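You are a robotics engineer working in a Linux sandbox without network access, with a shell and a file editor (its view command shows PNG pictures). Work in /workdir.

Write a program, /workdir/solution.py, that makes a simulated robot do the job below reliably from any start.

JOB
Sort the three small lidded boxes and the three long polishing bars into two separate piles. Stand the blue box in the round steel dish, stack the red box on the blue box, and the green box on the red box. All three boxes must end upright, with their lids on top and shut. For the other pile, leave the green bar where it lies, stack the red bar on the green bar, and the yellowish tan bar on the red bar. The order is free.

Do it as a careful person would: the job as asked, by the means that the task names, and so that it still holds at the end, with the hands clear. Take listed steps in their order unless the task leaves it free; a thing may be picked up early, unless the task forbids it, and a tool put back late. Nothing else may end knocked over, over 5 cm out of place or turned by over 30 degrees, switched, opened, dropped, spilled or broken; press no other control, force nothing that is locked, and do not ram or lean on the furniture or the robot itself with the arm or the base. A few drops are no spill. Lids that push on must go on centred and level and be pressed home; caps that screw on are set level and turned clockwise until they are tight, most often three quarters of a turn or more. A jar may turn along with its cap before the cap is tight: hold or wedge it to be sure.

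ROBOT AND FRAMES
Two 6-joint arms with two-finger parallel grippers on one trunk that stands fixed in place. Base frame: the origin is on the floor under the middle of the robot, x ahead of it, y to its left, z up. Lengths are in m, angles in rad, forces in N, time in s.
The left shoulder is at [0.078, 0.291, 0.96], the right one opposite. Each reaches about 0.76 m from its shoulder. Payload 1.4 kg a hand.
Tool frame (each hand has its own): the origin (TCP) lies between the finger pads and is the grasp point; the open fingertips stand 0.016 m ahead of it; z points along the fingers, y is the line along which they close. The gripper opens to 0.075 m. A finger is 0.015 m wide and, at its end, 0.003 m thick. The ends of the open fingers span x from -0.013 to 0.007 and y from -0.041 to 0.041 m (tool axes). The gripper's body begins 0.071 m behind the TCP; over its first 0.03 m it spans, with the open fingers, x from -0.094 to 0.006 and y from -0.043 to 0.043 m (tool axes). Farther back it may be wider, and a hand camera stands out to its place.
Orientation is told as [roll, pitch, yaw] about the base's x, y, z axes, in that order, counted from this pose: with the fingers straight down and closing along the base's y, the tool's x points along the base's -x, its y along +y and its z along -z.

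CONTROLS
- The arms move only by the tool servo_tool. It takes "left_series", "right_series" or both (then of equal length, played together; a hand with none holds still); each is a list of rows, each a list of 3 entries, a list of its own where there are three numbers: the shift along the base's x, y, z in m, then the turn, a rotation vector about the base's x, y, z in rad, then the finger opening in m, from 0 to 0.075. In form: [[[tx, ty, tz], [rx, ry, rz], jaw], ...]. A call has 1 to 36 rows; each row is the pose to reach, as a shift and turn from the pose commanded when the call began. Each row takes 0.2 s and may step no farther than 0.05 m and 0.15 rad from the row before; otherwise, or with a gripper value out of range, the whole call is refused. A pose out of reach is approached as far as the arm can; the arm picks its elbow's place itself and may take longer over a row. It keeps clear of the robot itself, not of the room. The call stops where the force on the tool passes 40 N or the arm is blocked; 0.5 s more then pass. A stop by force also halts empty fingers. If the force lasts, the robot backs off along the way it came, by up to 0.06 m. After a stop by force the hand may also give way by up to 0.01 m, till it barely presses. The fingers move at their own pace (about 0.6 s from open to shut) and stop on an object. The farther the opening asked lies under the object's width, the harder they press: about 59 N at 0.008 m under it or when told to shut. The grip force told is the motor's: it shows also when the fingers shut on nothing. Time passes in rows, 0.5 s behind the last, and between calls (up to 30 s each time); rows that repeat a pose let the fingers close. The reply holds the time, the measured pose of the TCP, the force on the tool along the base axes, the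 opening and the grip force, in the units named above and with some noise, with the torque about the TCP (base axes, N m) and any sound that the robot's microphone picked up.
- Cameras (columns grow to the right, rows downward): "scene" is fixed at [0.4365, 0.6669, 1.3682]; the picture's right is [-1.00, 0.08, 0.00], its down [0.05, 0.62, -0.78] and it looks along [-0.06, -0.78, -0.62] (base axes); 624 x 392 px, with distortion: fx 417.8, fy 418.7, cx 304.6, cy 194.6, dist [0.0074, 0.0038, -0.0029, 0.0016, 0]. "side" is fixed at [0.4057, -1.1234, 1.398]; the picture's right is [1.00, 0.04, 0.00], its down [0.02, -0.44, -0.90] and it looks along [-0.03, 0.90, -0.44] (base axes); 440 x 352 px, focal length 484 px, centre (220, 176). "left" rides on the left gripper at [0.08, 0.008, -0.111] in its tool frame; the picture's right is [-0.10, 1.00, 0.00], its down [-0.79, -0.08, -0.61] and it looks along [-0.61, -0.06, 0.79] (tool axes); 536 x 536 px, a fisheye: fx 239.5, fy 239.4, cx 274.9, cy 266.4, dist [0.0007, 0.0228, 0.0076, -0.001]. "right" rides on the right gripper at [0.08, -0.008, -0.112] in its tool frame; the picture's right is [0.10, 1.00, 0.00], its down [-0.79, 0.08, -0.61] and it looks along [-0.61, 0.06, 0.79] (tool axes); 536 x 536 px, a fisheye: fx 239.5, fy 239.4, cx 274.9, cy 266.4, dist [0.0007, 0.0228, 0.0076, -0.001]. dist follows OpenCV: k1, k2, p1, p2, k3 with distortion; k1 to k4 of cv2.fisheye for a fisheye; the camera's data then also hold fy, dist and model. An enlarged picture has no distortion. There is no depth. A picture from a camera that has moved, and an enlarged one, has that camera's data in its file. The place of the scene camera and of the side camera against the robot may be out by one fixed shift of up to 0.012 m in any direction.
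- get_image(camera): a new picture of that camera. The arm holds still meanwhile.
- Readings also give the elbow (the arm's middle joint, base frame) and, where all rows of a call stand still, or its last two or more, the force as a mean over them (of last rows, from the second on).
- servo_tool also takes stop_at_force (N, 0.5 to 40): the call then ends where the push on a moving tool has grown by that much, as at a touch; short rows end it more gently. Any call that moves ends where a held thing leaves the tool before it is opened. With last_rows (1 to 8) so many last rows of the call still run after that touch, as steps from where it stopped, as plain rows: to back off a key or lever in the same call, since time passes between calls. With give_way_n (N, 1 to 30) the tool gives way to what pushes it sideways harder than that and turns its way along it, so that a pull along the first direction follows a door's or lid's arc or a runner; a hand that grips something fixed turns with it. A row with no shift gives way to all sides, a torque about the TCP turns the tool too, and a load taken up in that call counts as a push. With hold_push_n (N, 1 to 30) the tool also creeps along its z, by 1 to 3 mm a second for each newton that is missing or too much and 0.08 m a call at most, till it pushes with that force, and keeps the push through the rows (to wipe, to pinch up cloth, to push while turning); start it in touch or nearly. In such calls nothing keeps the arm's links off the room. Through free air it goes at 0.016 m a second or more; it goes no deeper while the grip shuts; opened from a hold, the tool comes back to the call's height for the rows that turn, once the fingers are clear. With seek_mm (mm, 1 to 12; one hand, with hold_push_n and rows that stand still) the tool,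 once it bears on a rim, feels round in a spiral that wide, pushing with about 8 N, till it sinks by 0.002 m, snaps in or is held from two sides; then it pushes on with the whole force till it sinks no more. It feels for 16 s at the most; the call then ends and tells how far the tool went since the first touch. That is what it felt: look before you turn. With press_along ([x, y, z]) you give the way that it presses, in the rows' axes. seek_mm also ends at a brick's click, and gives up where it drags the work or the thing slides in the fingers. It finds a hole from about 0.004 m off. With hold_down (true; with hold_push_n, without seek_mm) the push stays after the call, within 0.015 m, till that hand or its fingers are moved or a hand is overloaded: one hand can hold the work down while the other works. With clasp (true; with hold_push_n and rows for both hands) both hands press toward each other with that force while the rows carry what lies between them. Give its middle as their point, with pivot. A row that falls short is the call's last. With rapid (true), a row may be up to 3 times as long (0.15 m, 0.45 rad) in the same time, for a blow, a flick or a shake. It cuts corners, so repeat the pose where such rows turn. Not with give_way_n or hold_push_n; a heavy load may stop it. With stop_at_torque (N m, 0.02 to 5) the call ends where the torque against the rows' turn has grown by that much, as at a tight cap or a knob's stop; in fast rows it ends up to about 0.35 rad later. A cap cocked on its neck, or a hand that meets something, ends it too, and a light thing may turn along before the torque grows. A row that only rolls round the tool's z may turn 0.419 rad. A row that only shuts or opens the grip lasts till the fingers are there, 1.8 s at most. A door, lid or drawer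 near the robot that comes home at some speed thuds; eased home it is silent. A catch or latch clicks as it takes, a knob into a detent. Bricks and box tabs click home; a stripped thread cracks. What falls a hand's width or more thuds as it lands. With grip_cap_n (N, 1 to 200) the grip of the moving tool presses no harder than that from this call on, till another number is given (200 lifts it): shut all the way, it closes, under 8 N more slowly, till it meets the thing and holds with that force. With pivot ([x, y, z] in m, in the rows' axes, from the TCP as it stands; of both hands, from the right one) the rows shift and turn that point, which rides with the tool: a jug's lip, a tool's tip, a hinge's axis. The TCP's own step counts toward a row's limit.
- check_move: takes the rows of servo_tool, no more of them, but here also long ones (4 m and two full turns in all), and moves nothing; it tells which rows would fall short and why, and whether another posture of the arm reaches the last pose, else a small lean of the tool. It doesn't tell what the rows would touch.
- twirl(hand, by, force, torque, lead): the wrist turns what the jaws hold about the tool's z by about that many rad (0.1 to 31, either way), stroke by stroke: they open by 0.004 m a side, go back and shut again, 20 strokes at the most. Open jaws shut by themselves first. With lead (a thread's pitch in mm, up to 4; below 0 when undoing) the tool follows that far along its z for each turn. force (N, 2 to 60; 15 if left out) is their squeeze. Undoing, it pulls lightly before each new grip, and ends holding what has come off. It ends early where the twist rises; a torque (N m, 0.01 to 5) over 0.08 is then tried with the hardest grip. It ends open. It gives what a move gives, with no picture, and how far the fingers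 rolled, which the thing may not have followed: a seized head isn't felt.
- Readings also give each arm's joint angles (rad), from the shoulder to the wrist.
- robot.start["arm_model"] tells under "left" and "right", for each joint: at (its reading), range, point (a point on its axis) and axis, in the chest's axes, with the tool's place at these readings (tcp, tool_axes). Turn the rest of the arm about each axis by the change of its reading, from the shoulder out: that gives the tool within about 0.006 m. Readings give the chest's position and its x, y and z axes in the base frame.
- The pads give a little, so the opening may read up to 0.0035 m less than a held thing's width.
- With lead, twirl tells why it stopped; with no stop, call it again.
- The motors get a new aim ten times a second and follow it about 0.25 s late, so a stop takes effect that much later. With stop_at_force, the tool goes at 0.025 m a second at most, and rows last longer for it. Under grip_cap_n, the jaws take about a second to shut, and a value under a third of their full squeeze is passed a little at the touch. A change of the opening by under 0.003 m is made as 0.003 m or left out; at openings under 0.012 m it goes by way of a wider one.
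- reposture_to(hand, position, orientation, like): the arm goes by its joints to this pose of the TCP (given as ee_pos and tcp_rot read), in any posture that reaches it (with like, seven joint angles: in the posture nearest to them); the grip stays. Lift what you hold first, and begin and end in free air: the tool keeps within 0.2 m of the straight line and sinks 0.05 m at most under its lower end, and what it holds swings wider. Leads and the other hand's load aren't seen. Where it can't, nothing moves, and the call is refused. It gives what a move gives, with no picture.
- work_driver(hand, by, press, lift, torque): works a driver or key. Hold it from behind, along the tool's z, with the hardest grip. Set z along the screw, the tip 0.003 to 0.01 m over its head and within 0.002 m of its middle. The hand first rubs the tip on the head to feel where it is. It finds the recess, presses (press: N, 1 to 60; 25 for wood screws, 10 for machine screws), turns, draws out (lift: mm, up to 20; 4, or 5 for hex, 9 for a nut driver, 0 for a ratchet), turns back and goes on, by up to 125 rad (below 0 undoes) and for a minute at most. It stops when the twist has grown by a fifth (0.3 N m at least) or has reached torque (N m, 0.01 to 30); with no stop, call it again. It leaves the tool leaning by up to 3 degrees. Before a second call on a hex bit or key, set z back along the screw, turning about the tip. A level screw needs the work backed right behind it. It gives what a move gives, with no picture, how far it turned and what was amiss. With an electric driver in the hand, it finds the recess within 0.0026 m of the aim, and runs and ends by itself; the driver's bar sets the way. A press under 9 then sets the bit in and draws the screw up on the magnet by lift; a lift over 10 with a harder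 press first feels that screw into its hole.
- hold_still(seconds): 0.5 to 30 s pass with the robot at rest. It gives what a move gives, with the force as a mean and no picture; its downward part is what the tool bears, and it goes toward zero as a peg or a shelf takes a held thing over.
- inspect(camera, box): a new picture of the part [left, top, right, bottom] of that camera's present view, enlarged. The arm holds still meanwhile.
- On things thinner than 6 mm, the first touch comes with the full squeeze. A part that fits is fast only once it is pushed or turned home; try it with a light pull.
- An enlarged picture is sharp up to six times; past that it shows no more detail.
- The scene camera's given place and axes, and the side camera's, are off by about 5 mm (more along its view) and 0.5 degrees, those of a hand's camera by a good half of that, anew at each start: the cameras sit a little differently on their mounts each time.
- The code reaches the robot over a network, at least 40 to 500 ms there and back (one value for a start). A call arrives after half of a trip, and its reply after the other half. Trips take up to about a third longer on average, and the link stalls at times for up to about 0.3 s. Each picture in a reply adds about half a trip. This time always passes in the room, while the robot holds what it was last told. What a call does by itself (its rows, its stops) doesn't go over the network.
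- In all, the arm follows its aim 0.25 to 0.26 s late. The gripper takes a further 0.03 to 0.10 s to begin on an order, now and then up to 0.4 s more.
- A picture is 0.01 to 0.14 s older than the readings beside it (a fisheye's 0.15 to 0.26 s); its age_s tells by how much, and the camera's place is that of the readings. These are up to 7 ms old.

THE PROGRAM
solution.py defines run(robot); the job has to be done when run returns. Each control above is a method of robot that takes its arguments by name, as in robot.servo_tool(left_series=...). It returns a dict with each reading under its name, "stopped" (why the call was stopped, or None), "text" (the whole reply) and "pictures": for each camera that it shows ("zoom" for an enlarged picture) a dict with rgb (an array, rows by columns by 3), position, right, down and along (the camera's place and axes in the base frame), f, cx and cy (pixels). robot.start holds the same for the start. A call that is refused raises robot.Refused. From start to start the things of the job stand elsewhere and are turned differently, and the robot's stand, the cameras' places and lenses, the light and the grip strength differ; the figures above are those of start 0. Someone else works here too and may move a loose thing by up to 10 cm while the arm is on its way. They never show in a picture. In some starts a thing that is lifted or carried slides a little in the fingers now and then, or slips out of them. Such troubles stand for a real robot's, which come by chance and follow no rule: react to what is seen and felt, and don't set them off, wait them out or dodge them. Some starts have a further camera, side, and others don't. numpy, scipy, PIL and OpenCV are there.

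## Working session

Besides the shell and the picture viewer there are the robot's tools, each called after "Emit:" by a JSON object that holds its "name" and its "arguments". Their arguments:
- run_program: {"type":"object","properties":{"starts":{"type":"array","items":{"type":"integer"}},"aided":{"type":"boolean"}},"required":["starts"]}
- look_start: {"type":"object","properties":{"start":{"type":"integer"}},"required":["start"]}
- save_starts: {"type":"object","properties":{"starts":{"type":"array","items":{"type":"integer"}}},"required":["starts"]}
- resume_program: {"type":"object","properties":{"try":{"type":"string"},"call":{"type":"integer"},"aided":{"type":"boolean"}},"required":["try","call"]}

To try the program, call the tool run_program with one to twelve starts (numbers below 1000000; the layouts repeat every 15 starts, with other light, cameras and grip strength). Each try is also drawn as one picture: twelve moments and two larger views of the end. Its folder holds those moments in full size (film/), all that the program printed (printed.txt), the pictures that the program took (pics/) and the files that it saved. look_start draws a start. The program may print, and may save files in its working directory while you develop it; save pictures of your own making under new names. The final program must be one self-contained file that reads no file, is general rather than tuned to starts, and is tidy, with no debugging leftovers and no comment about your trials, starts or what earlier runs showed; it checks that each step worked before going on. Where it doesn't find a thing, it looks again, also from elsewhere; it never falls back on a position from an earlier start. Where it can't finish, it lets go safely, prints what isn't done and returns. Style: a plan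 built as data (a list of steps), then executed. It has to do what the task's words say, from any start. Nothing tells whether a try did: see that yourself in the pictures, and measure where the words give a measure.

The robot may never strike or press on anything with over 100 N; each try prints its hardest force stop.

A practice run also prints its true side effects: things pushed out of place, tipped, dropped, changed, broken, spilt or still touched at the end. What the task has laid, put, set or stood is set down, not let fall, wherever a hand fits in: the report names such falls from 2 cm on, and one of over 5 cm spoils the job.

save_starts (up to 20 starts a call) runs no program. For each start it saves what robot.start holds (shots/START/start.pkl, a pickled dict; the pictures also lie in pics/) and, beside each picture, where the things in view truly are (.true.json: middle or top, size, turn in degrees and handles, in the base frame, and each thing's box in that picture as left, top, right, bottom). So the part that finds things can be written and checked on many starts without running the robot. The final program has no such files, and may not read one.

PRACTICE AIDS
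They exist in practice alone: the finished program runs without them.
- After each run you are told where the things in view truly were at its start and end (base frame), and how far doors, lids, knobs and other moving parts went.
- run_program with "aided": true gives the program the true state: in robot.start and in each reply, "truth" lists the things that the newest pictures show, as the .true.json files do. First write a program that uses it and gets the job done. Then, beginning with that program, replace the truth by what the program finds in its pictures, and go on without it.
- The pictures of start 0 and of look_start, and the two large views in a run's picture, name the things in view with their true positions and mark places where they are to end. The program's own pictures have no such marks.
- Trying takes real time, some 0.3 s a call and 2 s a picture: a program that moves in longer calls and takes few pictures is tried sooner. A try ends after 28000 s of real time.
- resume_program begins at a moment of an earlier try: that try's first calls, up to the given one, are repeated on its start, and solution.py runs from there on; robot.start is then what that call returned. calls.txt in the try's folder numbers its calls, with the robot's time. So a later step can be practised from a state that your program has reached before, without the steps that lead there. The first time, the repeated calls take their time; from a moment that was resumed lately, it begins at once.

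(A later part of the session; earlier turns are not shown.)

View /tmp/m.png

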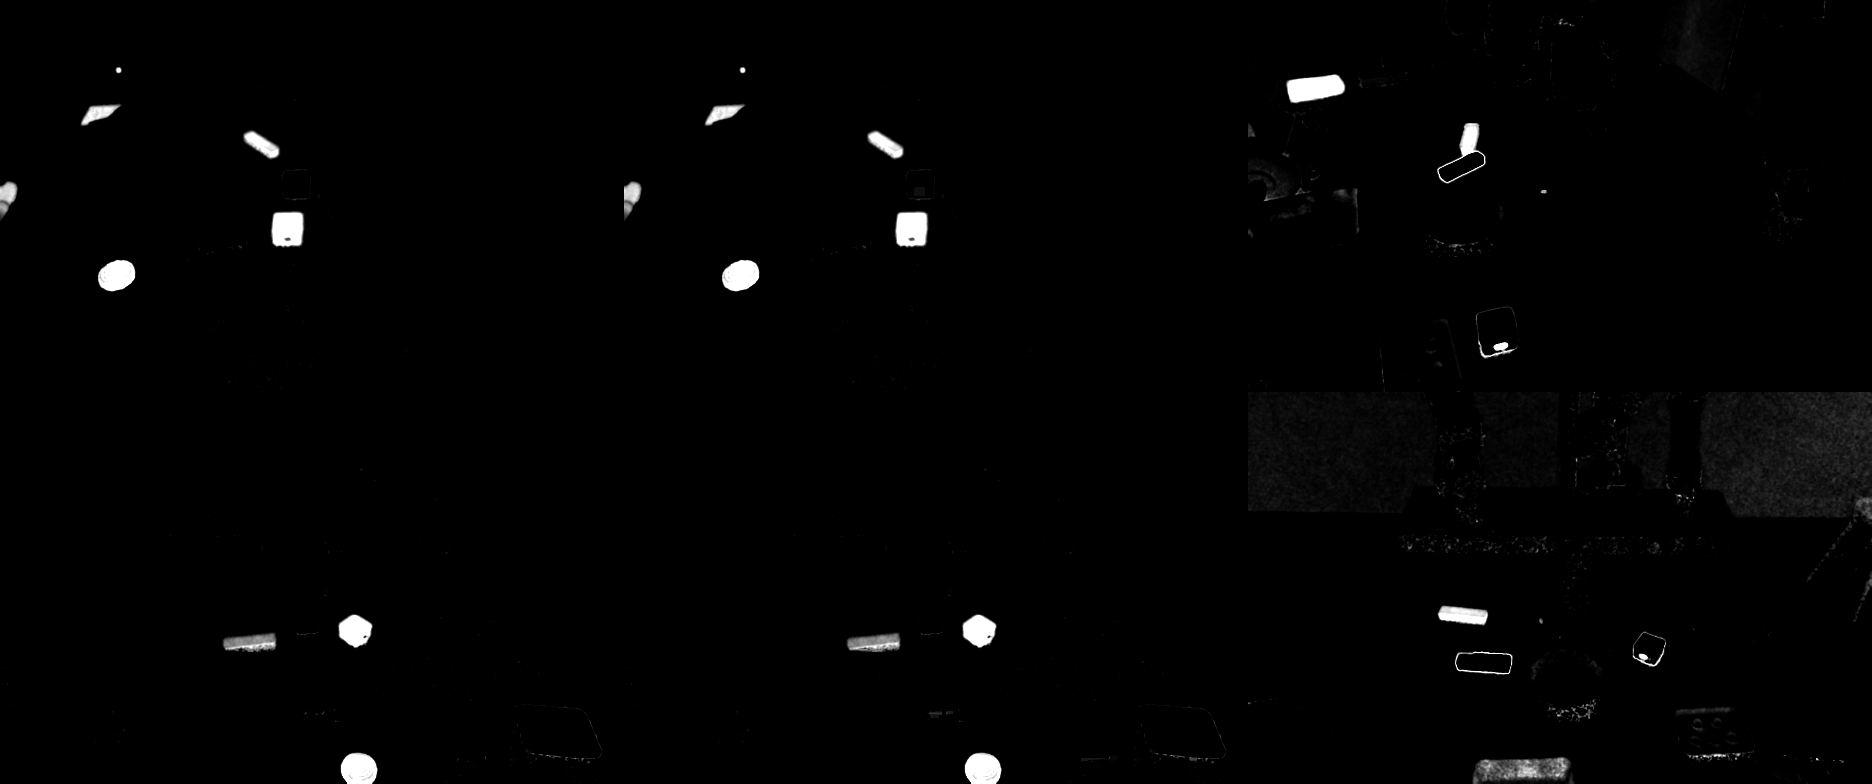

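Emit:
{"name": "run_program", "arguments": {"starts": [53,23,55,56,57,58,59,40,60,61,62,63], "aided": true}}

```text
start 53: the program ran to its end; ended at 424 s after 244 calls; force stops 0; side effects: none; picture: runs/021_start53/film.png
truly, at the start (base frame, m): ring box middle [0.401, -0.015, 0.77], turned 67.0 degrees; steel parts dish middle [0.582, 0.019, 0.781], turned -3.0 degrees; ring box middle [0.456, 0.153, 0.77], turned -23.0 degrees; blue ring box lid middle [0.401, -0.015, 0.791], turned to -0.0 degrees (shut 0.0, open 95.0); ring box middle [0.507, 0.316, 0.77], turned -53.0 degrees; red ring box lid middle [0.456, 0.153, 0.791], turned to -0.0 degrees (shut 0.0, open 95.0); red rouge bar middle [0.43, -0.1, 0.772], turned 90.0 degrees; green compound bar middle [0.554, -0.21, 0.772], turned 31.0 degrees; new tan compound bar middle [0.407, -0.192, 0.772], turned -68.0 degrees; green ring box lid middle [0.507, 0.316, 0.791], turned to -0.0 degrees (shut 0.0, open 95.0)
truly, at the end (base frame, m): ring box middle [0.578, 0.021, 0.784], turned 78.0 degrees; steel parts dish middle [0.582, 0.019, 0.781], turned -3.0 degrees; ring box middle [0.587, 0.022, 0.821], turned -104.0 degrees; blue ring box lid middle [0.578, 0.021, 0.805], turned to -0.0 degrees (shut 0.0, open 95.0); ring box middle [0.593, 0.018, 0.858], turned -103.0 degrees; red ring box lid middle [0.586, 0.022, 0.842], turned to -0.0 degrees (shut 0.0, open 95.0); red rouge bar middle [0.555, -0.21, 0.796], turned 31.0 degrees; green compound bar middle [0.554, -0.21, 0.772], turned 31.0 degrees; new tan compound bar middle [0.556, -0.213, 0.82], turned -149.0 degrees
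truly, parts that move: blue ring box lid turns from 0 (shut) to 95 (open) degrees: -0 at the start, -0 to -0 on the way, -0 at the end; red ring box lid turns from 0 (shut) to 95 (open) degrees: -0 at the start, -0 to -0 on the way, -0 at the end; green ring box lid turns from 0 (shut) to 95 (open) degrees: -0 at the start, -0 to 0.2 on the way, -0 at the end; sanding spindle turns from 0 (shut) to 360 (open) degrees: 0 at the start, 0 to 0 on the way, 0 at the end
Stacking the red box: lost sight of the red box.
clock 422.8 pictures 85 real 334

start 23: the program ran to its end; ended at 420 s after 205 calls; force stops 0; side effects: none; picture: runs/021_start23/film.png
truly, at the start (base frame, m): ring box middle [0.401, -0.015, 0.77], turned 67.0 degrees; steel parts dish middle [0.582, 0.019, 0.781], turned -3.0 degrees; ring box middle [0.456, 0.153, 0.77], turned -23.0 degrees; blue ring box lid middle [0.401, -0.015, 0.791], turned to -0.0 degrees (shut 0.0, open 95.0); ring box middle [0.507, 0.316, 0.77], turned -53.0 degrees; red ring box lid middle [0.456, 0.153, 0.791], turned to -0.0 degrees (shut 0.0, open 95.0); red rouge bar middle [0.43, -0.1, 0.772], turned 90.0 degrees; green compound bar middle [0.554, -0.21, 0.772], turned 31.0 degrees; new tan compound bar middle [0.407, -0.192, 0.772], turned -68.0 degrees; green ring box lid middle [0.507, 0.316, 0.791], turned to -0.0 degrees (shut 0.0, open 95.0); mid-size patterned cast silver ring middle [0.67, 0.278, 0.77], turned 174.0 degrees; small cast silver signet ring middle [0.666, 0.316, 0.768], turned -119.0 degrees; casting dish middle [0.685, 0.3, 0.769], turned 94.0 degrees; small narrow plain cast silver ring middle [0.704, 0.268, 0.768], turned -27.0 degrees; mid-size cast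 silver signet ring middle [0.703, 0.301, 0.769], turned 40.0 degrees; large wide plain cast silver ring middle [0.698, 0.333, 0.769], turned 107.0 degrees
truly, at the end (base frame, m): ring box middle [0.581, 0.017, 0.784], turned 120.0 degrees; steel parts dish middle [0.582, 0.019, 0.781], turned -3.0 degrees; ring box middle [0.582, 0.019, 0.821], turned -59.0 degrees; blue ring box lid middle [0.582, 0.017, 0.805], turned to -0.0 degrees (shut 0.0, open 95.0); ring box middle [0.582, 0.018, 0.858], turned -150.0 degrees; red ring box lid middle [0.581, 0.019, 0.842], turned to -0.0 degrees (shut 0.0, open 95.0); red rouge bar middle [0.553, -0.211, 0.796], turned 31.0 degrees; green compound bar middle [0.554, -0.21, 0.772], turned 31.0 degrees; new tan compound bar middle [0.555, -0.214, 0.82], turned -149.0 degrees
truly, parts that move: blue ring box lid turns from 0 (shut) to 95 (open) degrees: -0 at the start, -0 to -0 on the way, -0 at the end; red ring box lid turns from 0 (shut) to 95 (open) degrees: -0 at the start, -0 to -0 on the way, -0 at the end; green ring box lid turns from 0 (shut) to 95 (open) degrees: -0 at the start, -0 to -0 on the way, -0 at the end; sanding spindle turns from 0 (shut) to 360 (open) degrees: 0 at the start, 0 to 0 on the way, 0 at the end
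clock 417.9 pictures 73 real 315

start 55: the program ran to its end; ended at 324 s after 208 calls; force stops 0; side effects: none; picture: runs/021_start55/film.png
truly, at the start (base frame, m): ring box middle [0.397, -0.035, 0.77], turned 10.0 degrees; steel parts dish middle [0.58, -0.01, 0.781], turned 90.0 degrees; ring box middle [0.429, 0.072, 0.77], turned 135.0 degrees; blue ring box lid middle [0.397, -0.035, 0.791], turned to -0.0 degrees (shut 0.0, open 95.0); ring box middle [0.485, 0.164, 0.77], turned 59.0 degrees; red ring box lid middle [0.429, 0.072, 0.791], turned to -0.0 degrees (shut 0.0, open 95.0); red rouge bar middle [0.468, -0.154, 0.772], turned -169.0 degrees; green compound bar middle [0.525, -0.178, 0.772], turned 176.0 degrees; new tan compound bar middle [0.374, -0.242, 0.772], turned 172.0 degrees; green ring box lid middle [0.485, 0.164, 0.791], turned to -0.0 degrees (shut 0.0, open 95.0); mid-size patterned cast silver ring middle [0.67, 0.228, 0.77], turned 174.0 degrees; small cast silver signet ring middle [0.666, 0.266, 0.768], turned -119.0 degrees; casting dish middle [0.685, 0.25, 0.769], turned 94.0 degrees; small narrow plain cast silver ring middle [0.704, 0.218, 0.768], turned -27.0 degrees
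truly, at the end (base frame, m): ring box middle [0.577, -0.011, 0.784], turned -62.0 degrees; steel parts dish middle [0.58, -0.01, 0.781], turned 90.0 degrees; ring box middle [0.578, -0.008, 0.821], turned 119.0 degrees; blue ring box lid middle [0.577, -0.012, 0.805], turned to -0.0 degrees (shut 0.0, open 95.0); ring box middle [0.58, -0.01, 0.858], turned 42.0 degrees; red ring box lid middle [0.579, -0.008, 0.842], turned to -0.0 degrees (shut 0.0, open 95.0); red rouge bar middle [0.528, -0.181, 0.796], turned -3.0 degrees; green compound bar middle [0.525, -0.178, 0.772], turned 176.0 degrees; new tan compound bar middle [0.529, -0.176, 0.82], turned 176.0 degrees
truly, parts that move: blue ring box lid turns from 0 (shut) to 95 (open) degrees: -0 at the start, -0 to -0 on the way, -0 at the end; red ring box lid turns from 0 (shut) to 95 (open) degrees: -0 at the start, -0 to -0 on the way, -0 at the end; green ring box lid turns from 0 (shut) to 95 (open) degrees: -0 at the start, -0 to 0.1 on the way, -0 at the end; sanding spindle turns from 0 (shut) to 360 (open) degrees: 0 at the start, 0 to 0 on the way, 0 at the end
clock 323.4 pictures 74 real 267

start 56: the program ran to its end; ended at 372 s after 224 calls; force stops 0; side effects: none; picture: runs/021_start56/film.png
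truly, at the start (base frame, m): ring box middle [0.356, -0.039, 0.77], turned -126.0 degrees; steel parts dish middle [0.52, 0.002, 0.781], turned -174.0 degrees; ring box middle [0.377, 0.046, 0.77], turned -72.0 degrees; blue ring box lid middle [0.356, -0.039, 0.791], turned to -0.0 degrees (shut 0.0, open 95.0); ring box middle [0.415, 0.25, 0.77], turned -43.0 degrees; red ring box lid middle [0.377, 0.046, 0.791], turned to -0.0 degrees (shut 0.0, open 95.0); red rouge bar middle [0.405, -0.153, 0.772], turned 95.0 degrees; green compound bar middle [0.495, -0.245, 0.772], turned -167.0 degrees; new tan compound bar middle [0.402, -0.243, 0.772], turned -158.0 degrees; green ring box lid middle [0.415, 0.25, 0.791], turned to -0.0 degrees (shut 0.0, open 95.0); mid-size patterned cast silver ring middle [0.62, 0.228, 0.77], turned 174.0 degrees; small cast silver signet ring middle [0.616, 0.266, 0.768], turned -119.0 degrees; casting dish middle [0.635, 0.25, 0.769], turned 94.0 degrees; small narrow plain cast silver ring middle [0.654, 0.218, 0.768], turned -27.0 degrees; mid-size cast silver signet ring middle [0.653, 0.251, 0.769], turned 40.0 degrees; large wide plain cast silver ring middle [0.648, 0.283, 0.769], turned 107.0 degrees
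truly, at the end (base frame, m): ring box middle [0.519, 0.001, 0.784], turned -169.0 degrees; steel parts dish middle [0.52, 0.002, 0.781], turned -174.0 degrees; ring box middle [0.522, 0.002, 0.821], turned -81.0 degrees; blue ring box lid middle [0.519, 0.002, 0.805], turned to -0.0 degrees (shut 0.0, open 95.0); ring box middle [0.524, 0.0, 0.858], turned -80.0 degrees; red ring box lid middle [0.522, 0.001, 0.842], turned to -0.0 degrees (shut 0.0, open 95.0); red rouge bar middle [0.498, -0.244, 0.796], turned -166.0 degrees; green compound bar middle [0.495, -0.245, 0.772], turned -167.0 degrees; new tan compound bar middle [0.497, -0.243, 0.82], turned -166.0 degrees
truly, parts that move: blue ring box lid turns from 0 (shut) to 95 (open) degrees: -0 at the start, -0 to -0 on the way, -0 at the end; red ring box lid turns from 0 (shut) to 95 (open) degrees: -0 at the start, -0 to -0 on the way, -0 at the end; green ring box lid turns from 0 (shut) to 95 (open) degrees: -0 at the start, -0 to 0.1 on the way, -0 at the end; sanding spindle turns from 0 (shut) to 360 (open) degrees: 0 at the start, 0 to 0 on the way, 0 at the end
clock 371.5 pictures 77 real 297

start 57: the program ran to its end; ended at 342 s after 207 calls; force stops 0; side effects: none; picture: runs/021_start57/film.png
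truly, at the start (base frame, m): ring box middle [0.407, 0.002, 0.77], turned -164.0 degrees; steel parts dish middle [0.58, 0.04, 0.781], turned 90.0 degrees; ring box middle [0.438, 0.087, 0.77], turned 145.0 degrees; blue ring box lid middle [0.407, 0.002, 0.791], turned to -0.0 degrees (shut 0.0, open 95.0); ring box middle [0.482, 0.314, 0.77], turned 54.0 degrees; red ring box lid middle [0.438, 0.087, 0.791], turned to -0.0 degrees (shut 0.0, open 95.0); red rouge bar middle [0.423, -0.11, 0.772], turned -67.0 degrees; green compound bar middle [0.555, -0.112, 0.772], turned -95.0 degrees; new tan compound bar middle [0.466, -0.308, 0.772], turned -73.0 degrees; green ring box lid middle [0.482, 0.314, 0.791], turned to -0.0 degrees (shut 0.0, open 95.0)
truly, at the end (base frame, m): ring box middle [0.579, 0.037, 0.784], turned 119.0 degrees; steel parts dish middle [0.58, 0.04, 0.781], turned 90.0 degrees; ring box middle [0.579, 0.037, 0.821], turned 27.0 degrees; blue ring box lid middle [0.579, 0.037, 0.805], turned to -0.0 degrees (shut 0.0, open 95.0); ring box middle [0.579, 0.033, 0.858], turned 41.0 degrees; red ring box lid middle [0.579, 0.036, 0.842], turned to -0.0 degrees (shut 0.0, open 95.0); red rouge bar middle [0.553, -0.114, 0.796], turned -96.0 degrees; green compound bar middle [0.555, -0.112, 0.772], turned -95.0 degrees; new tan compound bar middle [0.555, -0.114, 0.82], turned -95.0 degrees
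truly, parts that move: blue ring box lid turns from 0 (shut) to 95 (open) degrees: -0 at the start, -0 to 0.8 on the way, -0 at the end; red ring box lid turns from 0 (shut) to 95 (open) degrees: -0 at the start, -0 to -0 on the way, -0 at the end; green ring box lid turns from 0 (shut) to 95 (open) degrees: -0 at the start, -0 to -0 on the way, -0 at the end; sanding spindle turns from 0 (shut) to 360 (open) degrees: 0 at the start, 0 to 0 on the way, 0 at the end
clock 341.9 pictures 72 real 267

start 58: the program ran to its end; ended at 314 s after 203 calls; force stops 0; side effects: none; picture: runs/021_start58/film.png
truly, at the start (base frame, m): ring box middle [0.298, -0.04, 0.77], turned -145.0 degrees; steel parts dish middle [0.48, -0.01, 0.781], turned 90.0 degrees; ring box middle [0.321, 0.14, 0.77], turned -80.0 degrees; blue ring box lid middle [0.298, -0.04, 0.791], turned to -0.0 degrees (shut 0.0, open 95.0); ring box middle [0.396, 0.226, 0.77], turned -133.0 degrees; red ring box lid middle [0.321, 0.14, 0.791], turned to -0.0 degrees (shut 0.0, open 95.0); red rouge bar middle [0.356, -0.148, 0.772], turned 1.0 degrees; green compound bar middle [0.478, -0.22, 0.772], turned -112.0 degrees; new tan compound bar middle [0.399, -0.358, 0.772], turned -132.0 degrees; green ring box lid middle [0.396, 0.226, 0.791], turned to -0.0 degrees (shut 0.0, open 95.0); mid-size patterned cast silver ring middle [0.57, 0.228, 0.77], turned 174.0 degrees; small cast silver signet ring middle [0.566, 0.266, 0.768], turned -119.0 degrees; small narrow plain cast silver ring middle [0.604, 0.218, 0.768], turned -27.0 degrees; casting dish middle [0.585, 0.25, 0.769], turned 94.0 degrees
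truly, at the end (base frame, m): ring box middle [0.482, -0.01, 0.784], turned 89.0 degrees; steel parts dish middle [0.48, -0.01, 0.781], turned 90.0 degrees; ring box middle [0.483, -0.012, 0.821], turned -92.0 degrees; blue ring box lid middle [0.482, -0.01, 0.805], turned to -0.0 degrees (shut 0.0, open 95.0); ring box middle [0.481, -0.013, 0.858], turned -92.0 degrees; red ring box lid middle [0.482, -0.012, 0.842], turned to -0.0 degrees (shut 0.0, open 95.0); red rouge bar middle [0.478, -0.22, 0.796], turned -111.0 degrees; green compound bar middle [0.478, -0.22, 0.772], turned -112.0 degrees; new tan compound bar middle [0.477, -0.22, 0.82], turned -112.0 degrees
truly, parts that move: blue ring box lid turns from 0 (shut) to 95 (open) degrees: -0 at the start, -0 to -0 on the way, -0 at the end; red ring box lid turns from 0 (shut) to 95 (open) degrees: -0 at the start, -0 to -0 on the way, -0 at the end; green ring box lid turns from 0 (shut) to 95 (open) degrees: -0 at the start, -0 to -0 on the way, -0 at the end; sanding spindle turns from 0 (shut) to 360 (open) degrees: 0 at the start, 0 to 0 on the way, 0 at the end
clock 313.3 pictures 76 real 270

start 59: the program ran to its end; ended at 404 s after 198 calls; force stops 0; side effects: none; picture: runs/021_start59/film.png
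truly, at the start (base frame, m): ring box middle [0.334, 0.045, 0.77], turned 62.0 degrees; steel parts dish middle [0.531, 0.105, 0.781], turned -93.0 degrees; ring box middle [0.498, 0.242, 0.77], turned 10.0 degrees; blue ring box lid middle [0.334, 0.045, 0.791], turned to -0.0 degrees (shut 0.0, open 95.0); ring box middle [0.528, 0.353, 0.77], turned 63.0 degrees; red ring box lid middle [0.498, 0.242, 0.791], turned to -0.0 degrees (shut 0.0, open 95.0); red rouge bar middle [0.392, -0.071, 0.772], turned -115.0 degrees; green compound bar middle [0.534, -0.124, 0.772], turned -104.0 degrees; new tan compound bar middle [0.399, -0.204, 0.772], turned -52.0 degrees; green ring box lid middle [0.528, 0.353, 0.791], turned to -0.0 degrees (shut 0.0, open 95.0); mid-size patterned cast silver ring middle [0.62, 0.328, 0.77], turned 174.0 degrees
truly, at the end (base frame, m): ring box middle [0.53, 0.107, 0.784], turned 46.0 degrees; steel parts dish middle [0.531, 0.105, 0.781], turned -93.0 degrees; ring box middle [0.533, 0.107, 0.821], turned 46.0 degrees; blue ring box lid middle [0.531, 0.106, 0.805], turned to -0.0 degrees (shut 0.0, open 95.0); ring box middle [0.531, 0.106, 0.858], turned 46.0 degrees; red ring box lid middle [0.533, 0.107, 0.842], turned to -0.0 degrees (shut 0.0, open 95.0); red rouge bar middle [0.531, -0.125, 0.796], turned -105.0 degrees; green compound bar middle [0.534, -0.124, 0.772], turned -104.0 degrees; new tan compound bar middle [0.533, -0.127, 0.82], turned -105.0 degrees
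truly, parts that move: blue ring box lid turns from 0 (shut) to 95 (open) degrees: -0 at the start, -0 to -0 on the way, -0 at the end; red ring box lid turns from 0 (shut) to 95 (open) degrees: -0 at the start, -0 to -0 on the way, -0 at the end; green ring box lid turns from 0 (shut) to 95 (open) degrees: -0 at the start, -0 to -0 on the way, -0 at the end; outlet switch turns from -12 (shut) to 12 (open) degrees: 12 at the start, 12 to 12 on the way, 12 at the end; sanding spindle turns from 0 (shut) to 360 (open) degrees: 0 at the start, 0 to 0 on the way, 0 at the end; table drawer slides from 0 (shut) to 330 (open) mm: 92 at the start, 92 to 92 on the way, 92 at the end
Stacking the blue box: lost sight of the blue box.
clock 402.0 pictures 74 real 314

start 40: the program ran to its end; ended at 364 s after 217 calls; force stops 0; side effects: none; picture: runs/021_start40/film.png
truly, at the start (base frame, m): ring box middle [0.397, -0.035, 0.77], turned 10.0 degrees; steel parts dish middle [0.58, -0.01, 0.781], turned 90.0 degrees; ring box middle [0.429, 0.072, 0.77], turned 135.0 degrees; blue ring box lid middle [0.397, -0.035, 0.791], turned to -0.0 degrees (shut 0.0, open 95.0); ring box middle [0.485, 0.164, 0.77], turned 59.0 degrees; red ring box lid middle [0.429, 0.072, 0.791], turned to -0.0 degrees (shut 0.0, open 95.0); red rouge bar middle [0.468, -0.154, 0.772], turned -169.0 degrees; green compound bar middle [0.525, -0.178, 0.772], turned 176.0 degrees; new tan compound bar middle [0.374, -0.242, 0.772], turned 172.0 degrees; green ring box lid middle [0.485, 0.164, 0.791], turned to -0.0 degrees (shut 0.0, open 95.0)
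truly, at the end (base frame, m): ring box middle [0.579, -0.014, 0.784], turned -65.0 degrees; steel parts dish middle [0.58, -0.01, 0.781], turned 90.0 degrees; ring box middle [0.586, -0.015, 0.821], turned 114.0 degrees; blue ring box lid middle [0.579, -0.014, 0.805], turned to -0.0 degrees (shut 0.0, open 95.0); ring box middle [0.586, -0.014, 0.858], turned 52.0 degrees; red ring box lid middle [0.586, -0.014, 0.842], turned to -0.0 degrees (shut 0.0, open 95.0); red rouge bar middle [0.525, -0.179, 0.796], turned -3.0 degrees; green compound bar middle [0.525, -0.178, 0.772], turned 176.0 degrees; new tan compound bar middle [0.522, -0.177, 0.82], turned 176.0 degrees
truly, parts that move: blue ring box lid turns from 0 (shut) to 95 (open) degrees: -0 at the start, -0 to -0 on the way, -0 at the end; red ring box lid turns from 0 (shut) to 95 (open) degrees: -0 at the start, -0 to -0 on the way, -0 at the end; green ring box lid turns from 0 (shut) to 95 (open) degrees: -0 at the start, -0 to -0 on the way, -0 at the end; sanding spindle turns from 0 (shut) to 360 (open) degrees: 0 at the start, 0 to 0 on the way, 0 at the end
Stacking the blue box: lost sight of the blue box.
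clock 363.9 pictures 78 real 315

start 60: the program ran to its end; ended at 345 s after 209 calls; force stops 0; side effects: none; picture: runs/021_start60/film.png
truly, at the start (base frame, m): ring box middle [0.409, 0.021, 0.77], turned 159.0 degrees; steel parts dish middle [0.579, 0.063, 0.781], turned 5.0 degrees; ring box middle [0.424, 0.109, 0.77], turned -23.0 degrees; blue ring box lid middle [0.409, 0.021, 0.791], turned to -0.0 degrees (shut 0.0, open 95.0); ring box middle [0.523, 0.28, 0.77], turned -85.0 degrees; red ring box lid middle [0.424, 0.109, 0.791], turned to -0.0 degrees (shut 0.0, open 95.0); red rouge bar middle [0.414, -0.073, 0.772], turned 73.0 degrees; green compound bar middle [0.571, -0.155, 0.772], turned 140.0 degrees; new tan compound bar middle [0.418, -0.336, 0.772], turned -43.0 degrees; green ring box lid middle [0.523, 0.28, 0.791], turned to -0.0 degrees (shut 0.0, open 95.0)
truly, at the end (base frame, m): ring box middle [0.577, 0.064, 0.784], turned -134.0 degrees; steel parts dish middle [0.579, 0.063, 0.781], turned 5.0 degrees; ring box middle [0.581, 0.061, 0.821], turned 46.0 degrees; blue ring box lid middle [0.577, 0.064, 0.805], turned to -0.0 degrees (shut 0.0, open 95.0); ring box middle [0.583, 0.061, 0.858], turned -134.0 degrees; red ring box lid middle [0.581, 0.061, 0.842], turned to -0.0 degrees (shut 0.0, open 95.0); red rouge bar middle [0.568, -0.158, 0.796], turned 140.0 degrees; green compound bar middle [0.571, -0.155, 0.772], turned 140.0 degrees; new tan compound bar middle [0.57, -0.157, 0.82], turned -41.0 degrees
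truly, parts that move: blue ring box lid turns from 0 (shut) to 95 (open) degrees: -0 at the start, -0 to -0 on the way, -0 at the end; red ring box lid turns from 0 (shut) to 95 (open) degrees: -0 at the start, -0 to -0 on the way, -0 at the end; green ring box lid turns from 0 (shut) to 95 (open) degrees: -0 at the start, -0 to 0.1 on the way, -0 at the end; sanding spindle turns from 0 (shut) to 360 (open) degrees: 0 at the start, 0 to 0 on the way, 0 at the end
clock 343.9 pictures 73 real 285

start 61: the program ran to its end; ended at 322 s after 208 calls; force stops 0; side effects: none; picture: runs/021_start61/film.png
truly, at the start (base frame, m): ring box middle [0.347, 0.046, 0.77], turned -124.0 degrees; steel parts dish middle [0.53, 0.09, 0.781], turned 90.0 degrees; ring box middle [0.369, 0.145, 0.77], turned 57.0 degrees; blue ring box lid middle [0.347, 0.046, 0.791], turned to -0.0 degrees (shut 0.0, open 95.0); ring box middle [0.42, 0.311, 0.77], turned -26.0 degrees; red ring box lid middle [0.369, 0.145, 0.791], turned to -0.0 degrees (shut 0.0, open 95.0); red rouge bar middle [0.374, -0.135, 0.772], turned -70.0 degrees; green compound bar middle [0.513, -0.043, 0.772], turned -79.0 degrees; new tan compound bar middle [0.519, -0.127, 0.772], turned -79.0 degrees; green ring box lid middle [0.42, 0.311, 0.791], turned to -0.0 degrees (shut 0.0, open 95.0); mid-size patterned cast silver ring middle [0.62, 0.328, 0.77], turned 174.0 degrees
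truly, at the end (base frame, m): ring box middle [0.529, 0.09, 0.784], turned -150.0 degrees; steel parts dish middle [0.53, 0.09, 0.781], turned 90.0 degrees; ring box middle [0.526, 0.09, 0.821], turned 30.0 degrees; blue ring box lid middle [0.529, 0.091, 0.805], turned to -0.0 degrees (shut 0.0, open 95.0); ring box middle [0.525, 0.091, 0.858], turned -150.0 degrees; red ring box lid middle [0.527, 0.09, 0.842], turned to -0.0 degrees (shut 0.0, open 95.0); red rouge bar middle [0.512, -0.044, 0.796], turned -79.0 degrees; green compound bar middle [0.513, -0.043, 0.772], turned -79.0 degrees; new tan compound bar middle [0.512, -0.045, 0.82], turned -79.0 degrees
truly, parts that move: blue ring box lid turns from 0 (shut) to 95 (open) degrees: -0 at the start, -0 to 0.1 on the way, -0 at the end; red ring box lid turns from 0 (shut) to 95 (open) degrees: -0 at the start, -0 to -0 on the way, -0 at the end; green ring box lid turns from 0 (shut) to 95 (open) degrees: -0 at the start, -0 to -0 on the way, -0 at the end; outlet switch turns from -12 (shut) to 12 (open) degrees: 12 at the start, 12 to 12 on the way, 12 at the end; sanding spindle turns from 0 (shut) to 360 (open) degrees: 0 at the start, 0 to 0 on the way, 0 at the end
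clock 321.5 pictures 72 real 261

start 62: the program ran to its end; ended at 344 s after 210 calls; force stops 0; side effects: none; picture: runs/021_start62/film.png
truly, at the start (base frame, m): ring box middle [0.353, -0.036, 0.77], turned 162.0 degrees; steel parts dish middle [0.53, 0.04, 0.781], turned 90.0 degrees; ring box middle [0.409, 0.093, 0.77], turned 162.0 degrees; blue ring box lid middle [0.353, -0.036, 0.791], turned to -0.0 degrees (shut 0.0, open 95.0); ring box middle [0.525, 0.289, 0.77], turned 178.0 degrees; red ring box lid middle [0.409, 0.093, 0.791], turned to -0.0 degrees (shut 0.0, open 95.0); red rouge bar middle [0.384, -0.229, 0.772], turned 25.0 degrees; green compound bar middle [0.509, -0.168, 0.772], turned 117.0 degrees; new tan compound bar middle [0.473, -0.282, 0.772], turned 163.0 degrees; green ring box lid middle [0.525, 0.29, 0.791], turned to -0.0 degrees (shut 0.0, open 95.0); mid-size patterned cast silver ring middle [0.62, 0.278, 0.77], turned 174.0 degrees; small cast silver signet ring middle [0.616, 0.316, 0.768], turned -119.0 degrees; casting dish middle [0.635, 0.3, 0.769], turned 94.0 degrees; small narrow plain cast silver ring middle [0.654, 0.268, 0.768], turned -27.0 degrees; mid-size cast silver signet ring middle [0.653, 0.301, 0.769], turned 40.0 degrees; large wide plain cast silver ring middle [0.648, 0.333, 0.769], turned 107.0 degrees
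truly, at the end (base frame, m): ring box middle [0.531, 0.04, 0.784], turned -122.0 degrees; steel parts dish middle [0.53, 0.04, 0.781], turned 90.0 degrees; ring box middle [0.53, 0.039, 0.821], turned -121.0 degrees; blue ring box lid middle [0.53, 0.04, 0.805], turned to -0.0 degrees (shut 0.0, open 95.0); ring box middle [0.527, 0.036, 0.858], turned 59.0 degrees; red ring box lid middle [0.53, 0.04, 0.842], turned to -0.0 degrees (shut 0.0, open 95.0); red rouge bar middle [0.506, -0.17, 0.796], turned 117.0 degrees; green compound bar middle [0.509, -0.168, 0.772], turned 117.0 degrees; new tan compound bar middle [0.506, -0.168, 0.82], turned 117.0 degrees
truly, parts that move: blue ring box lid turns from 0 (shut) to 95 (open) degrees: -0 at the start, -0 to -0 on the way, -0 at the end; red ring box lid turns from 0 (shut) to 95 (open) degrees: -0 at the start, -0 to -0 on the way, -0 at the end; green ring box lid turns from 0 (shut) to 95 (open) degrees: -0 at the start, -0 to -0 on the way, -0 at the end; sanding spindle turns from 0 (shut) to 360 (open) degrees: 0 at the start, 0 to 0 on the way, 0 at the end; table drawer slides from 0 (shut) to 330 (open) mm: 92 at the start, 92 to 92 on the way, 92 at the end
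clock 343.6 pictures 74 real 288

start 63: the program ran to its end; ended at 424 s after 246 calls; force stops 0; side effects: none; picture: runs/021_start63/film.png
truly, at the start (base frame, m): ring box middle [0.351, -0.023, 0.77], turned -112.0 degrees; steel parts dish middle [0.525, 0.04, 0.781], turned -95.0 degrees; ring box middle [0.392, 0.164, 0.77], turned 86.0 degrees; blue ring box lid middle [0.351, -0.023, 0.791], turned to -0.0 degrees (shut 0.0, open 95.0); ring box middle [0.445, 0.251, 0.77], turned -109.0 degrees; red ring box lid middle [0.392, 0.164, 0.791], turned to -0.0 degrees (shut 0.0, open 95.0); red rouge bar middle [0.354, -0.12, 0.772], turned 100.0 degrees; green compound bar middle [0.505, -0.142, 0.772], turned 63.0 degrees; new tan compound bar middle [0.461, -0.314, 0.772], turned -31.0 degrees; green ring box lid middle [0.445, 0.251, 0.791], turned to -0.0 degrees (shut 0.0, open 95.0); mid-size patterned cast silver ring middle [0.62, 0.278, 0.77], turned 174.0 degrees; small cast silver signet ring middle [0.616, 0.316, 0.768], turned -119.0 degrees; casting dish middle [0.635, 0.3, 0.769], turned 94.0 degrees; small narrow plain cast silver ring middle [0.654, 0.268, 0.768], turned -27.0 degrees; mid-size cast silver signet ring middle [0.653, 0.301, 0.769], turned 40.0 degrees; large wide plain cast silver ring middle [0.648, 0.333, 0.769], turned 107.0 degrees
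truly, at the end (base frame, m): ring box middle [0.527, 0.041, 0.784], turned -60.0 degrees; steel parts dish middle [0.525, 0.04, 0.781], turned -95.0 degrees; ring box middle [0.532, 0.039, 0.821], turned 29.0 degrees; blue ring box lid middle [0.527, 0.041, 0.805], turned to -0.0 degrees (shut 0.0, open 95.0); ring box middle [0.535, 0.036, 0.858], turned -151.0 degrees; red ring box lid middle [0.532, 0.039, 0.842], turned to -0.0 degrees (shut 0.0, open 95.0); red rouge bar middle [0.504, -0.143, 0.796], turned 63.0 degrees; green compound bar middle [0.505, -0.142, 0.772], turned 63.0 degrees; new tan compound bar middle [0.503, -0.147, 0.82], turned -117.0 degrees
truly, parts that move: blue ring box lid turns from 0 (shut) to 95 (open) degrees: -0 at the start, -0 to -0 on the way, -0 at the end; red ring box lid turns from 0 (shut) to 95 (open) degrees: -0 at the start, -0 to -0 on the way, -0 at the end; green ring box lid turns from 0 (shut) to 95 (open) degrees: -0 at the start, -0 to 0.1 on the way, -0 at the end; sanding spindle turns from 0 (shut) to 360 (open) degrees: 0 at the start, 0 to 0 on the way, 0 at the end
Stacking the blue box: the arm was stopped: stopped in row 7 (right hand): the held thing left the tool; the commanded pose is now the measured one.
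clock 423.3 pictures 84 real 322
```

```bash
cd /workdir && cat dev/lg.sh; grep -n "TROUBLE" runs/021_*/log.txt; grep -n -B22 -A45 "TROUBLE" runs/021_start63/log.txt | cut -c1-230
```

```text
#!/bin/bash
# lg.sh run [before] [pattern] [max]
grep -v "neighbour" runs/$1/log.txt | grep -B${2:-6} -m${4:-4} "${3:-TROUBLE}" | cut -c1-175
runs/021_start40/log.txt:98:[153 #35] TROUBLE lost sight of the blue box
runs/021_start53/log.txt:130:[264 #52] TROUBLE lost sight of the red box
runs/021_start59/log.txt:77:[202 #33] TROUBLE lost sight of the blue box
runs/021_start63/log.txt:106:[178 #40] TROUBLE the arm was stopped: stopped in row 7 (right hand): the held thing left the tool; the commanded pose is now the measured one
84-[144 #33]   neighbour tan bar []
85-[144 #33] travel right [ 0.353 -0.026  0.866] merit 0.000 cruise 0.872
86-[152 #34] locate blue box [((0.96), ([ 0.352, -0.023]))]
87-[152 #35] measure blue box [ 0.3542 -0.0214] yaw 67 q 1.00 share 1.00 lean [-0.9 -1.5  0.4] sag 2.9 err [3.2 1.6 0. ] yaw -0.7
88-[152 #35]   neighbour dish [((0.7), ([0.529, 0.04 ]))]
89-[152 #35]   neighbour red box [((0.89), ([0.397, 0.167]))]
90-[152 #35]   neighbour tan bar [((0.84), ([ 0.509, -0.145]))]
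91-[152 #35] grasp right pitch 35 cost 0.15 clasp -0.62 [0.009 1.586]
92-[152 #35] travel right [ 0.351 -0.02   0.866] merit 0.000 cruise 0.869
93-[162 #36] locate blue box [((0.98), ([ 0.359, -0.024]))]
94-[162 #37] measure blue box [ 0.3567 -0.0232] yaw 69 q 1.00 share 1.00 lean [-1.   0.   0.4] sag -1.7 err [ 5.7 -0.2  0. ] yaw 0.7
95-[162 #37]   neighbour dish [((0.63), ([0.535, 0.049]))]
96-[162 #37]   neighbour red box [((0.96), ([0.393, 0.163]))]
97-[162 #37]   neighbour tan bar [((0.59), ([ 0.531, -0.156]))]
98-[162 #37] grasp right pitch 35 cost 0.20 clasp -3.62 [0.006 0.035]
99-[168 #38] measure blue box [ 0.3555 -0.0225] yaw 68 q 1.00 share 1.00 lean [-1.   0.   0.4] sag -1.0 err [4.5 0.5 0. ] yaw 0.4
100-[168 #38]   off [-1.4 -0.4 -0.7] [-0.1  0.2 -0.3]
101-[171 #39] measure blue box [ 0.3547 -0.0223] yaw 68 q 1.00 share 1.00 lean [-1.1 -0.5  0.5] sag -0.6 err [3.7 0.7 0. ] yaw 0.5
102-[171 #39]   off [-0.8 -0.1 -1. ] [-0.1  0.7 -0. ]
103-[175 #40] hold blue box q 0.99 ends 1.00 change(tool) [-0.   0.5 -0.8] [-0.1  0.4  0.1] y 0.2 err [3.5 1.  0.1] tilt 0.6 true (0, -0.0)
104-[175 #40] travel right [0.534 0.047 0.861] merit 0.000 cruise 0.861
105-[178 #40]   ! stopped in row 7 (right hand): the held thing left the tool; the commanded pose is now the measured one ['heard: thud', 'stopped in row 7 (right hand): the held thing left the tool; the commanded pose is now the 
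106:[178 #40] TROUBLE the arm was stopped: stopped in row 7 (right hand): the held thing left the tool; the commanded pose is now the measured one
107-[183 #40] travel right [ 0.356 -0.021  0.93 ] merit 0.000 cruise 0.930
108-[190 #41] locate blue box [((0.89), ([ 0.373, -0.039]))]
109-[190 #42] measure blue box [ 0.3725 -0.0368] yaw 65 q 0.93 share 1.00 lean [-1.6 -1.   0.7] sag 0.6 err [3.5 1.2 0. ] yaw -0.4
110-[190 #42]   neighbour dish [((0.74), ([0.527, 0.04 ]))]
111-[190 #42]   neighbour tan bar [((0.76), ([ 0.507, -0.146]))]
112-[190 #42] travel right [0.527 0.04  0.881] merit 0.000 cruise 0.906
113-[195 #43] locate dish [((0.45), ([0.528, 0.042]))]
114-[195 #44] measure dish [0.5266 0.041 ] yaw 0 q 0.82 share 1.00 lean [-1.4 -0.2  0.5] sag -1.8 err [1.6 1.  0. ] yaw 0.0
115-[195 #44]   neighbour blue box []
116-[195 #44]   neighbour red box [((0.87), ([0.396, 0.164]))]
117-[195 #44]   neighbour tan bar []
118-[195 #44] travel right [ 0.369 -0.035  0.866] merit 0.000 cruise 0.873
119-[204 #45] locate blue box [((0.98), ([ 0.375, -0.038]))]
120-[204 #46] measure blue box [ 0.3742 -0.0376] yaw 66 q 1.00 share 1.00 lean [-1.3  0.5  0.4] sag -1.7 err [5.2 0.4 0. ] yaw 0.5
121-[204 #46]   neighbour dish [((0.74), ([0.531, 0.045]))]
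122-[204 #46]   neighbour tan bar [((0.91), ([ 0.52, -0.15]))]
123-[204 #46] grasp right pitch 35 cost 0.14 clasp -12.93 [0.004 0.014]
124-[208 #47] measure blue box [ 0.3735 -0.038 ] yaw 65 q 1.00 share 1.00 lean [-1.2  0.3  0.4] sag -0.7 err [ 4.5 -0.   0. ] yaw 0.5
125-[208 #47]   off [-0.5 -0.7 -0.5] [ 0.   0.3 -0.5]
126-[212 #48] measure blue box [ 0.3733 -0.0384] yaw 65 q 1.00 share 1.00 lean [-1.2 -0.4  0.4] sag -0.2 err [ 4.3 -0.4  0. ] yaw 0.5
127-[212 #48]   off [ 0.3 -0.6  0.6] [0.1 0.5 0.3]
128-[216 #49] hold blue box q 0.99 ends 0.97 change(tool) [ 0.   0.6 -0.8] [-0.3  0.7  0.1] y 0.2 err [ 4.4 -0.9  1. ] tilt 1.0 true (0, -0.0)
129-[216 #49] travel right [0.528 0.043 0.86 ] merit 0.000 cruise 0.861
130-[218 #50] hold blue box q 0.99 ends 1.00 change(tool) [ 0.1  0.  -0.1] [ 0.  -0.2  0. ] y 0.3 err [ 4.3 -0.9  0.5] tilt 0.6 true (0, -0.0)
131-[222 #51] hold blue box q 0.98 ends 1.00 change(tool) [-0.  -0.1  0.1] [0.4 0.5 0.2] y 0.2 err [ 4.1  0.2 -1. ] tilt 0.9 true (1, -0.0)
132-[227 #52] locate dish [((0.51), ([0.526, 0.044]))]
133-[227 #53] hold blue box q 0.98 ends 0.97 change(tool) [-0.1  0.7  0.4] [-0.8  3.  -1.4] y 0.9 err [ 2.3  4.5 -2.2] tilt 3.4 true (3, -0.0)
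134-[227 #53] measure dish [0.5252 0.0429] yaw 0 q 0.83 share 0.82 lean [-1.5  0.3  0.6] sag -1.6 err [0.2 2.9 0. ] yaw 0.0
135-[227 #53]   neighbour red box [((0.82), ([0.394, 0.167]))]
136-[227 #53]   neighbour tan bar []
137-[235 #54] hold blue box q 0.96 ends 1.00 change(tool) [ 0.1 -0.6 -0.1] [ 0.4 -2.1  1.1] y 0.3 err [ 2.4  4.4 -2.9] tilt 1.8 true (6, -0.0)
138-[235 #54] measure dish [0.5256 0.0433] yaw 0 q 0.82 share 0.79 lean [-1.5  0.3  0.6] sag -1.6 err [0.6 3.3 0. ] yaw 0.0
139-[235 #54]   off [1.8 0.9 1. ] [-1.2  1.3  1.3]
140-[240 #54]   touch -4.0000000000000036 [ 1.8  0.6 -0.9] [-4.1, -1.0, 0.5] 
141-[252 #54]   touch -4.0000000000000036 [2.  0.6 1.1] [-2.3, -2.1, 1.5] 
142-[257 #55] placed blue box [2.9 2.5]
143-[257 #55] measure blue box [0.5285 0.0458] yaw 119 q 0.88 share 1.00 lean [-1.4 -0.7  0.5] sag 1.8 err [3.  3.8 0. ] yaw -1.4
144-[257 #55] travel right [0.393 0.163 0.866] merit 0.000 cruise 0.863
145-[262 #56] locate red box [((0.96), ([0.392, 0.166]))]
146-[262 #57] measure red box [0.3925 0.1689] yaw -4 q 1.00 share 1.00 lean [-1.  -2.1  0.2] sag 0.1 err [0.5 4.9 0. ] yaw 0.2
147-[262 #57]   neighbour blue box []
148-[262 #57]   neighbour green box [((0.76), ([0.447, 0.262]))]
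149-[262 #57] grasp left pitch 30 cost 0.07 clasp 0.70 [0.008 1.578]
150-[262 #57] travel right [ 0.132 -0.56   0.97 ] merit 0.000 cruise 0.917
151-[279 #57] travel left [0.39  0.169 0.866] merit 0.000 cruise 0.918
```

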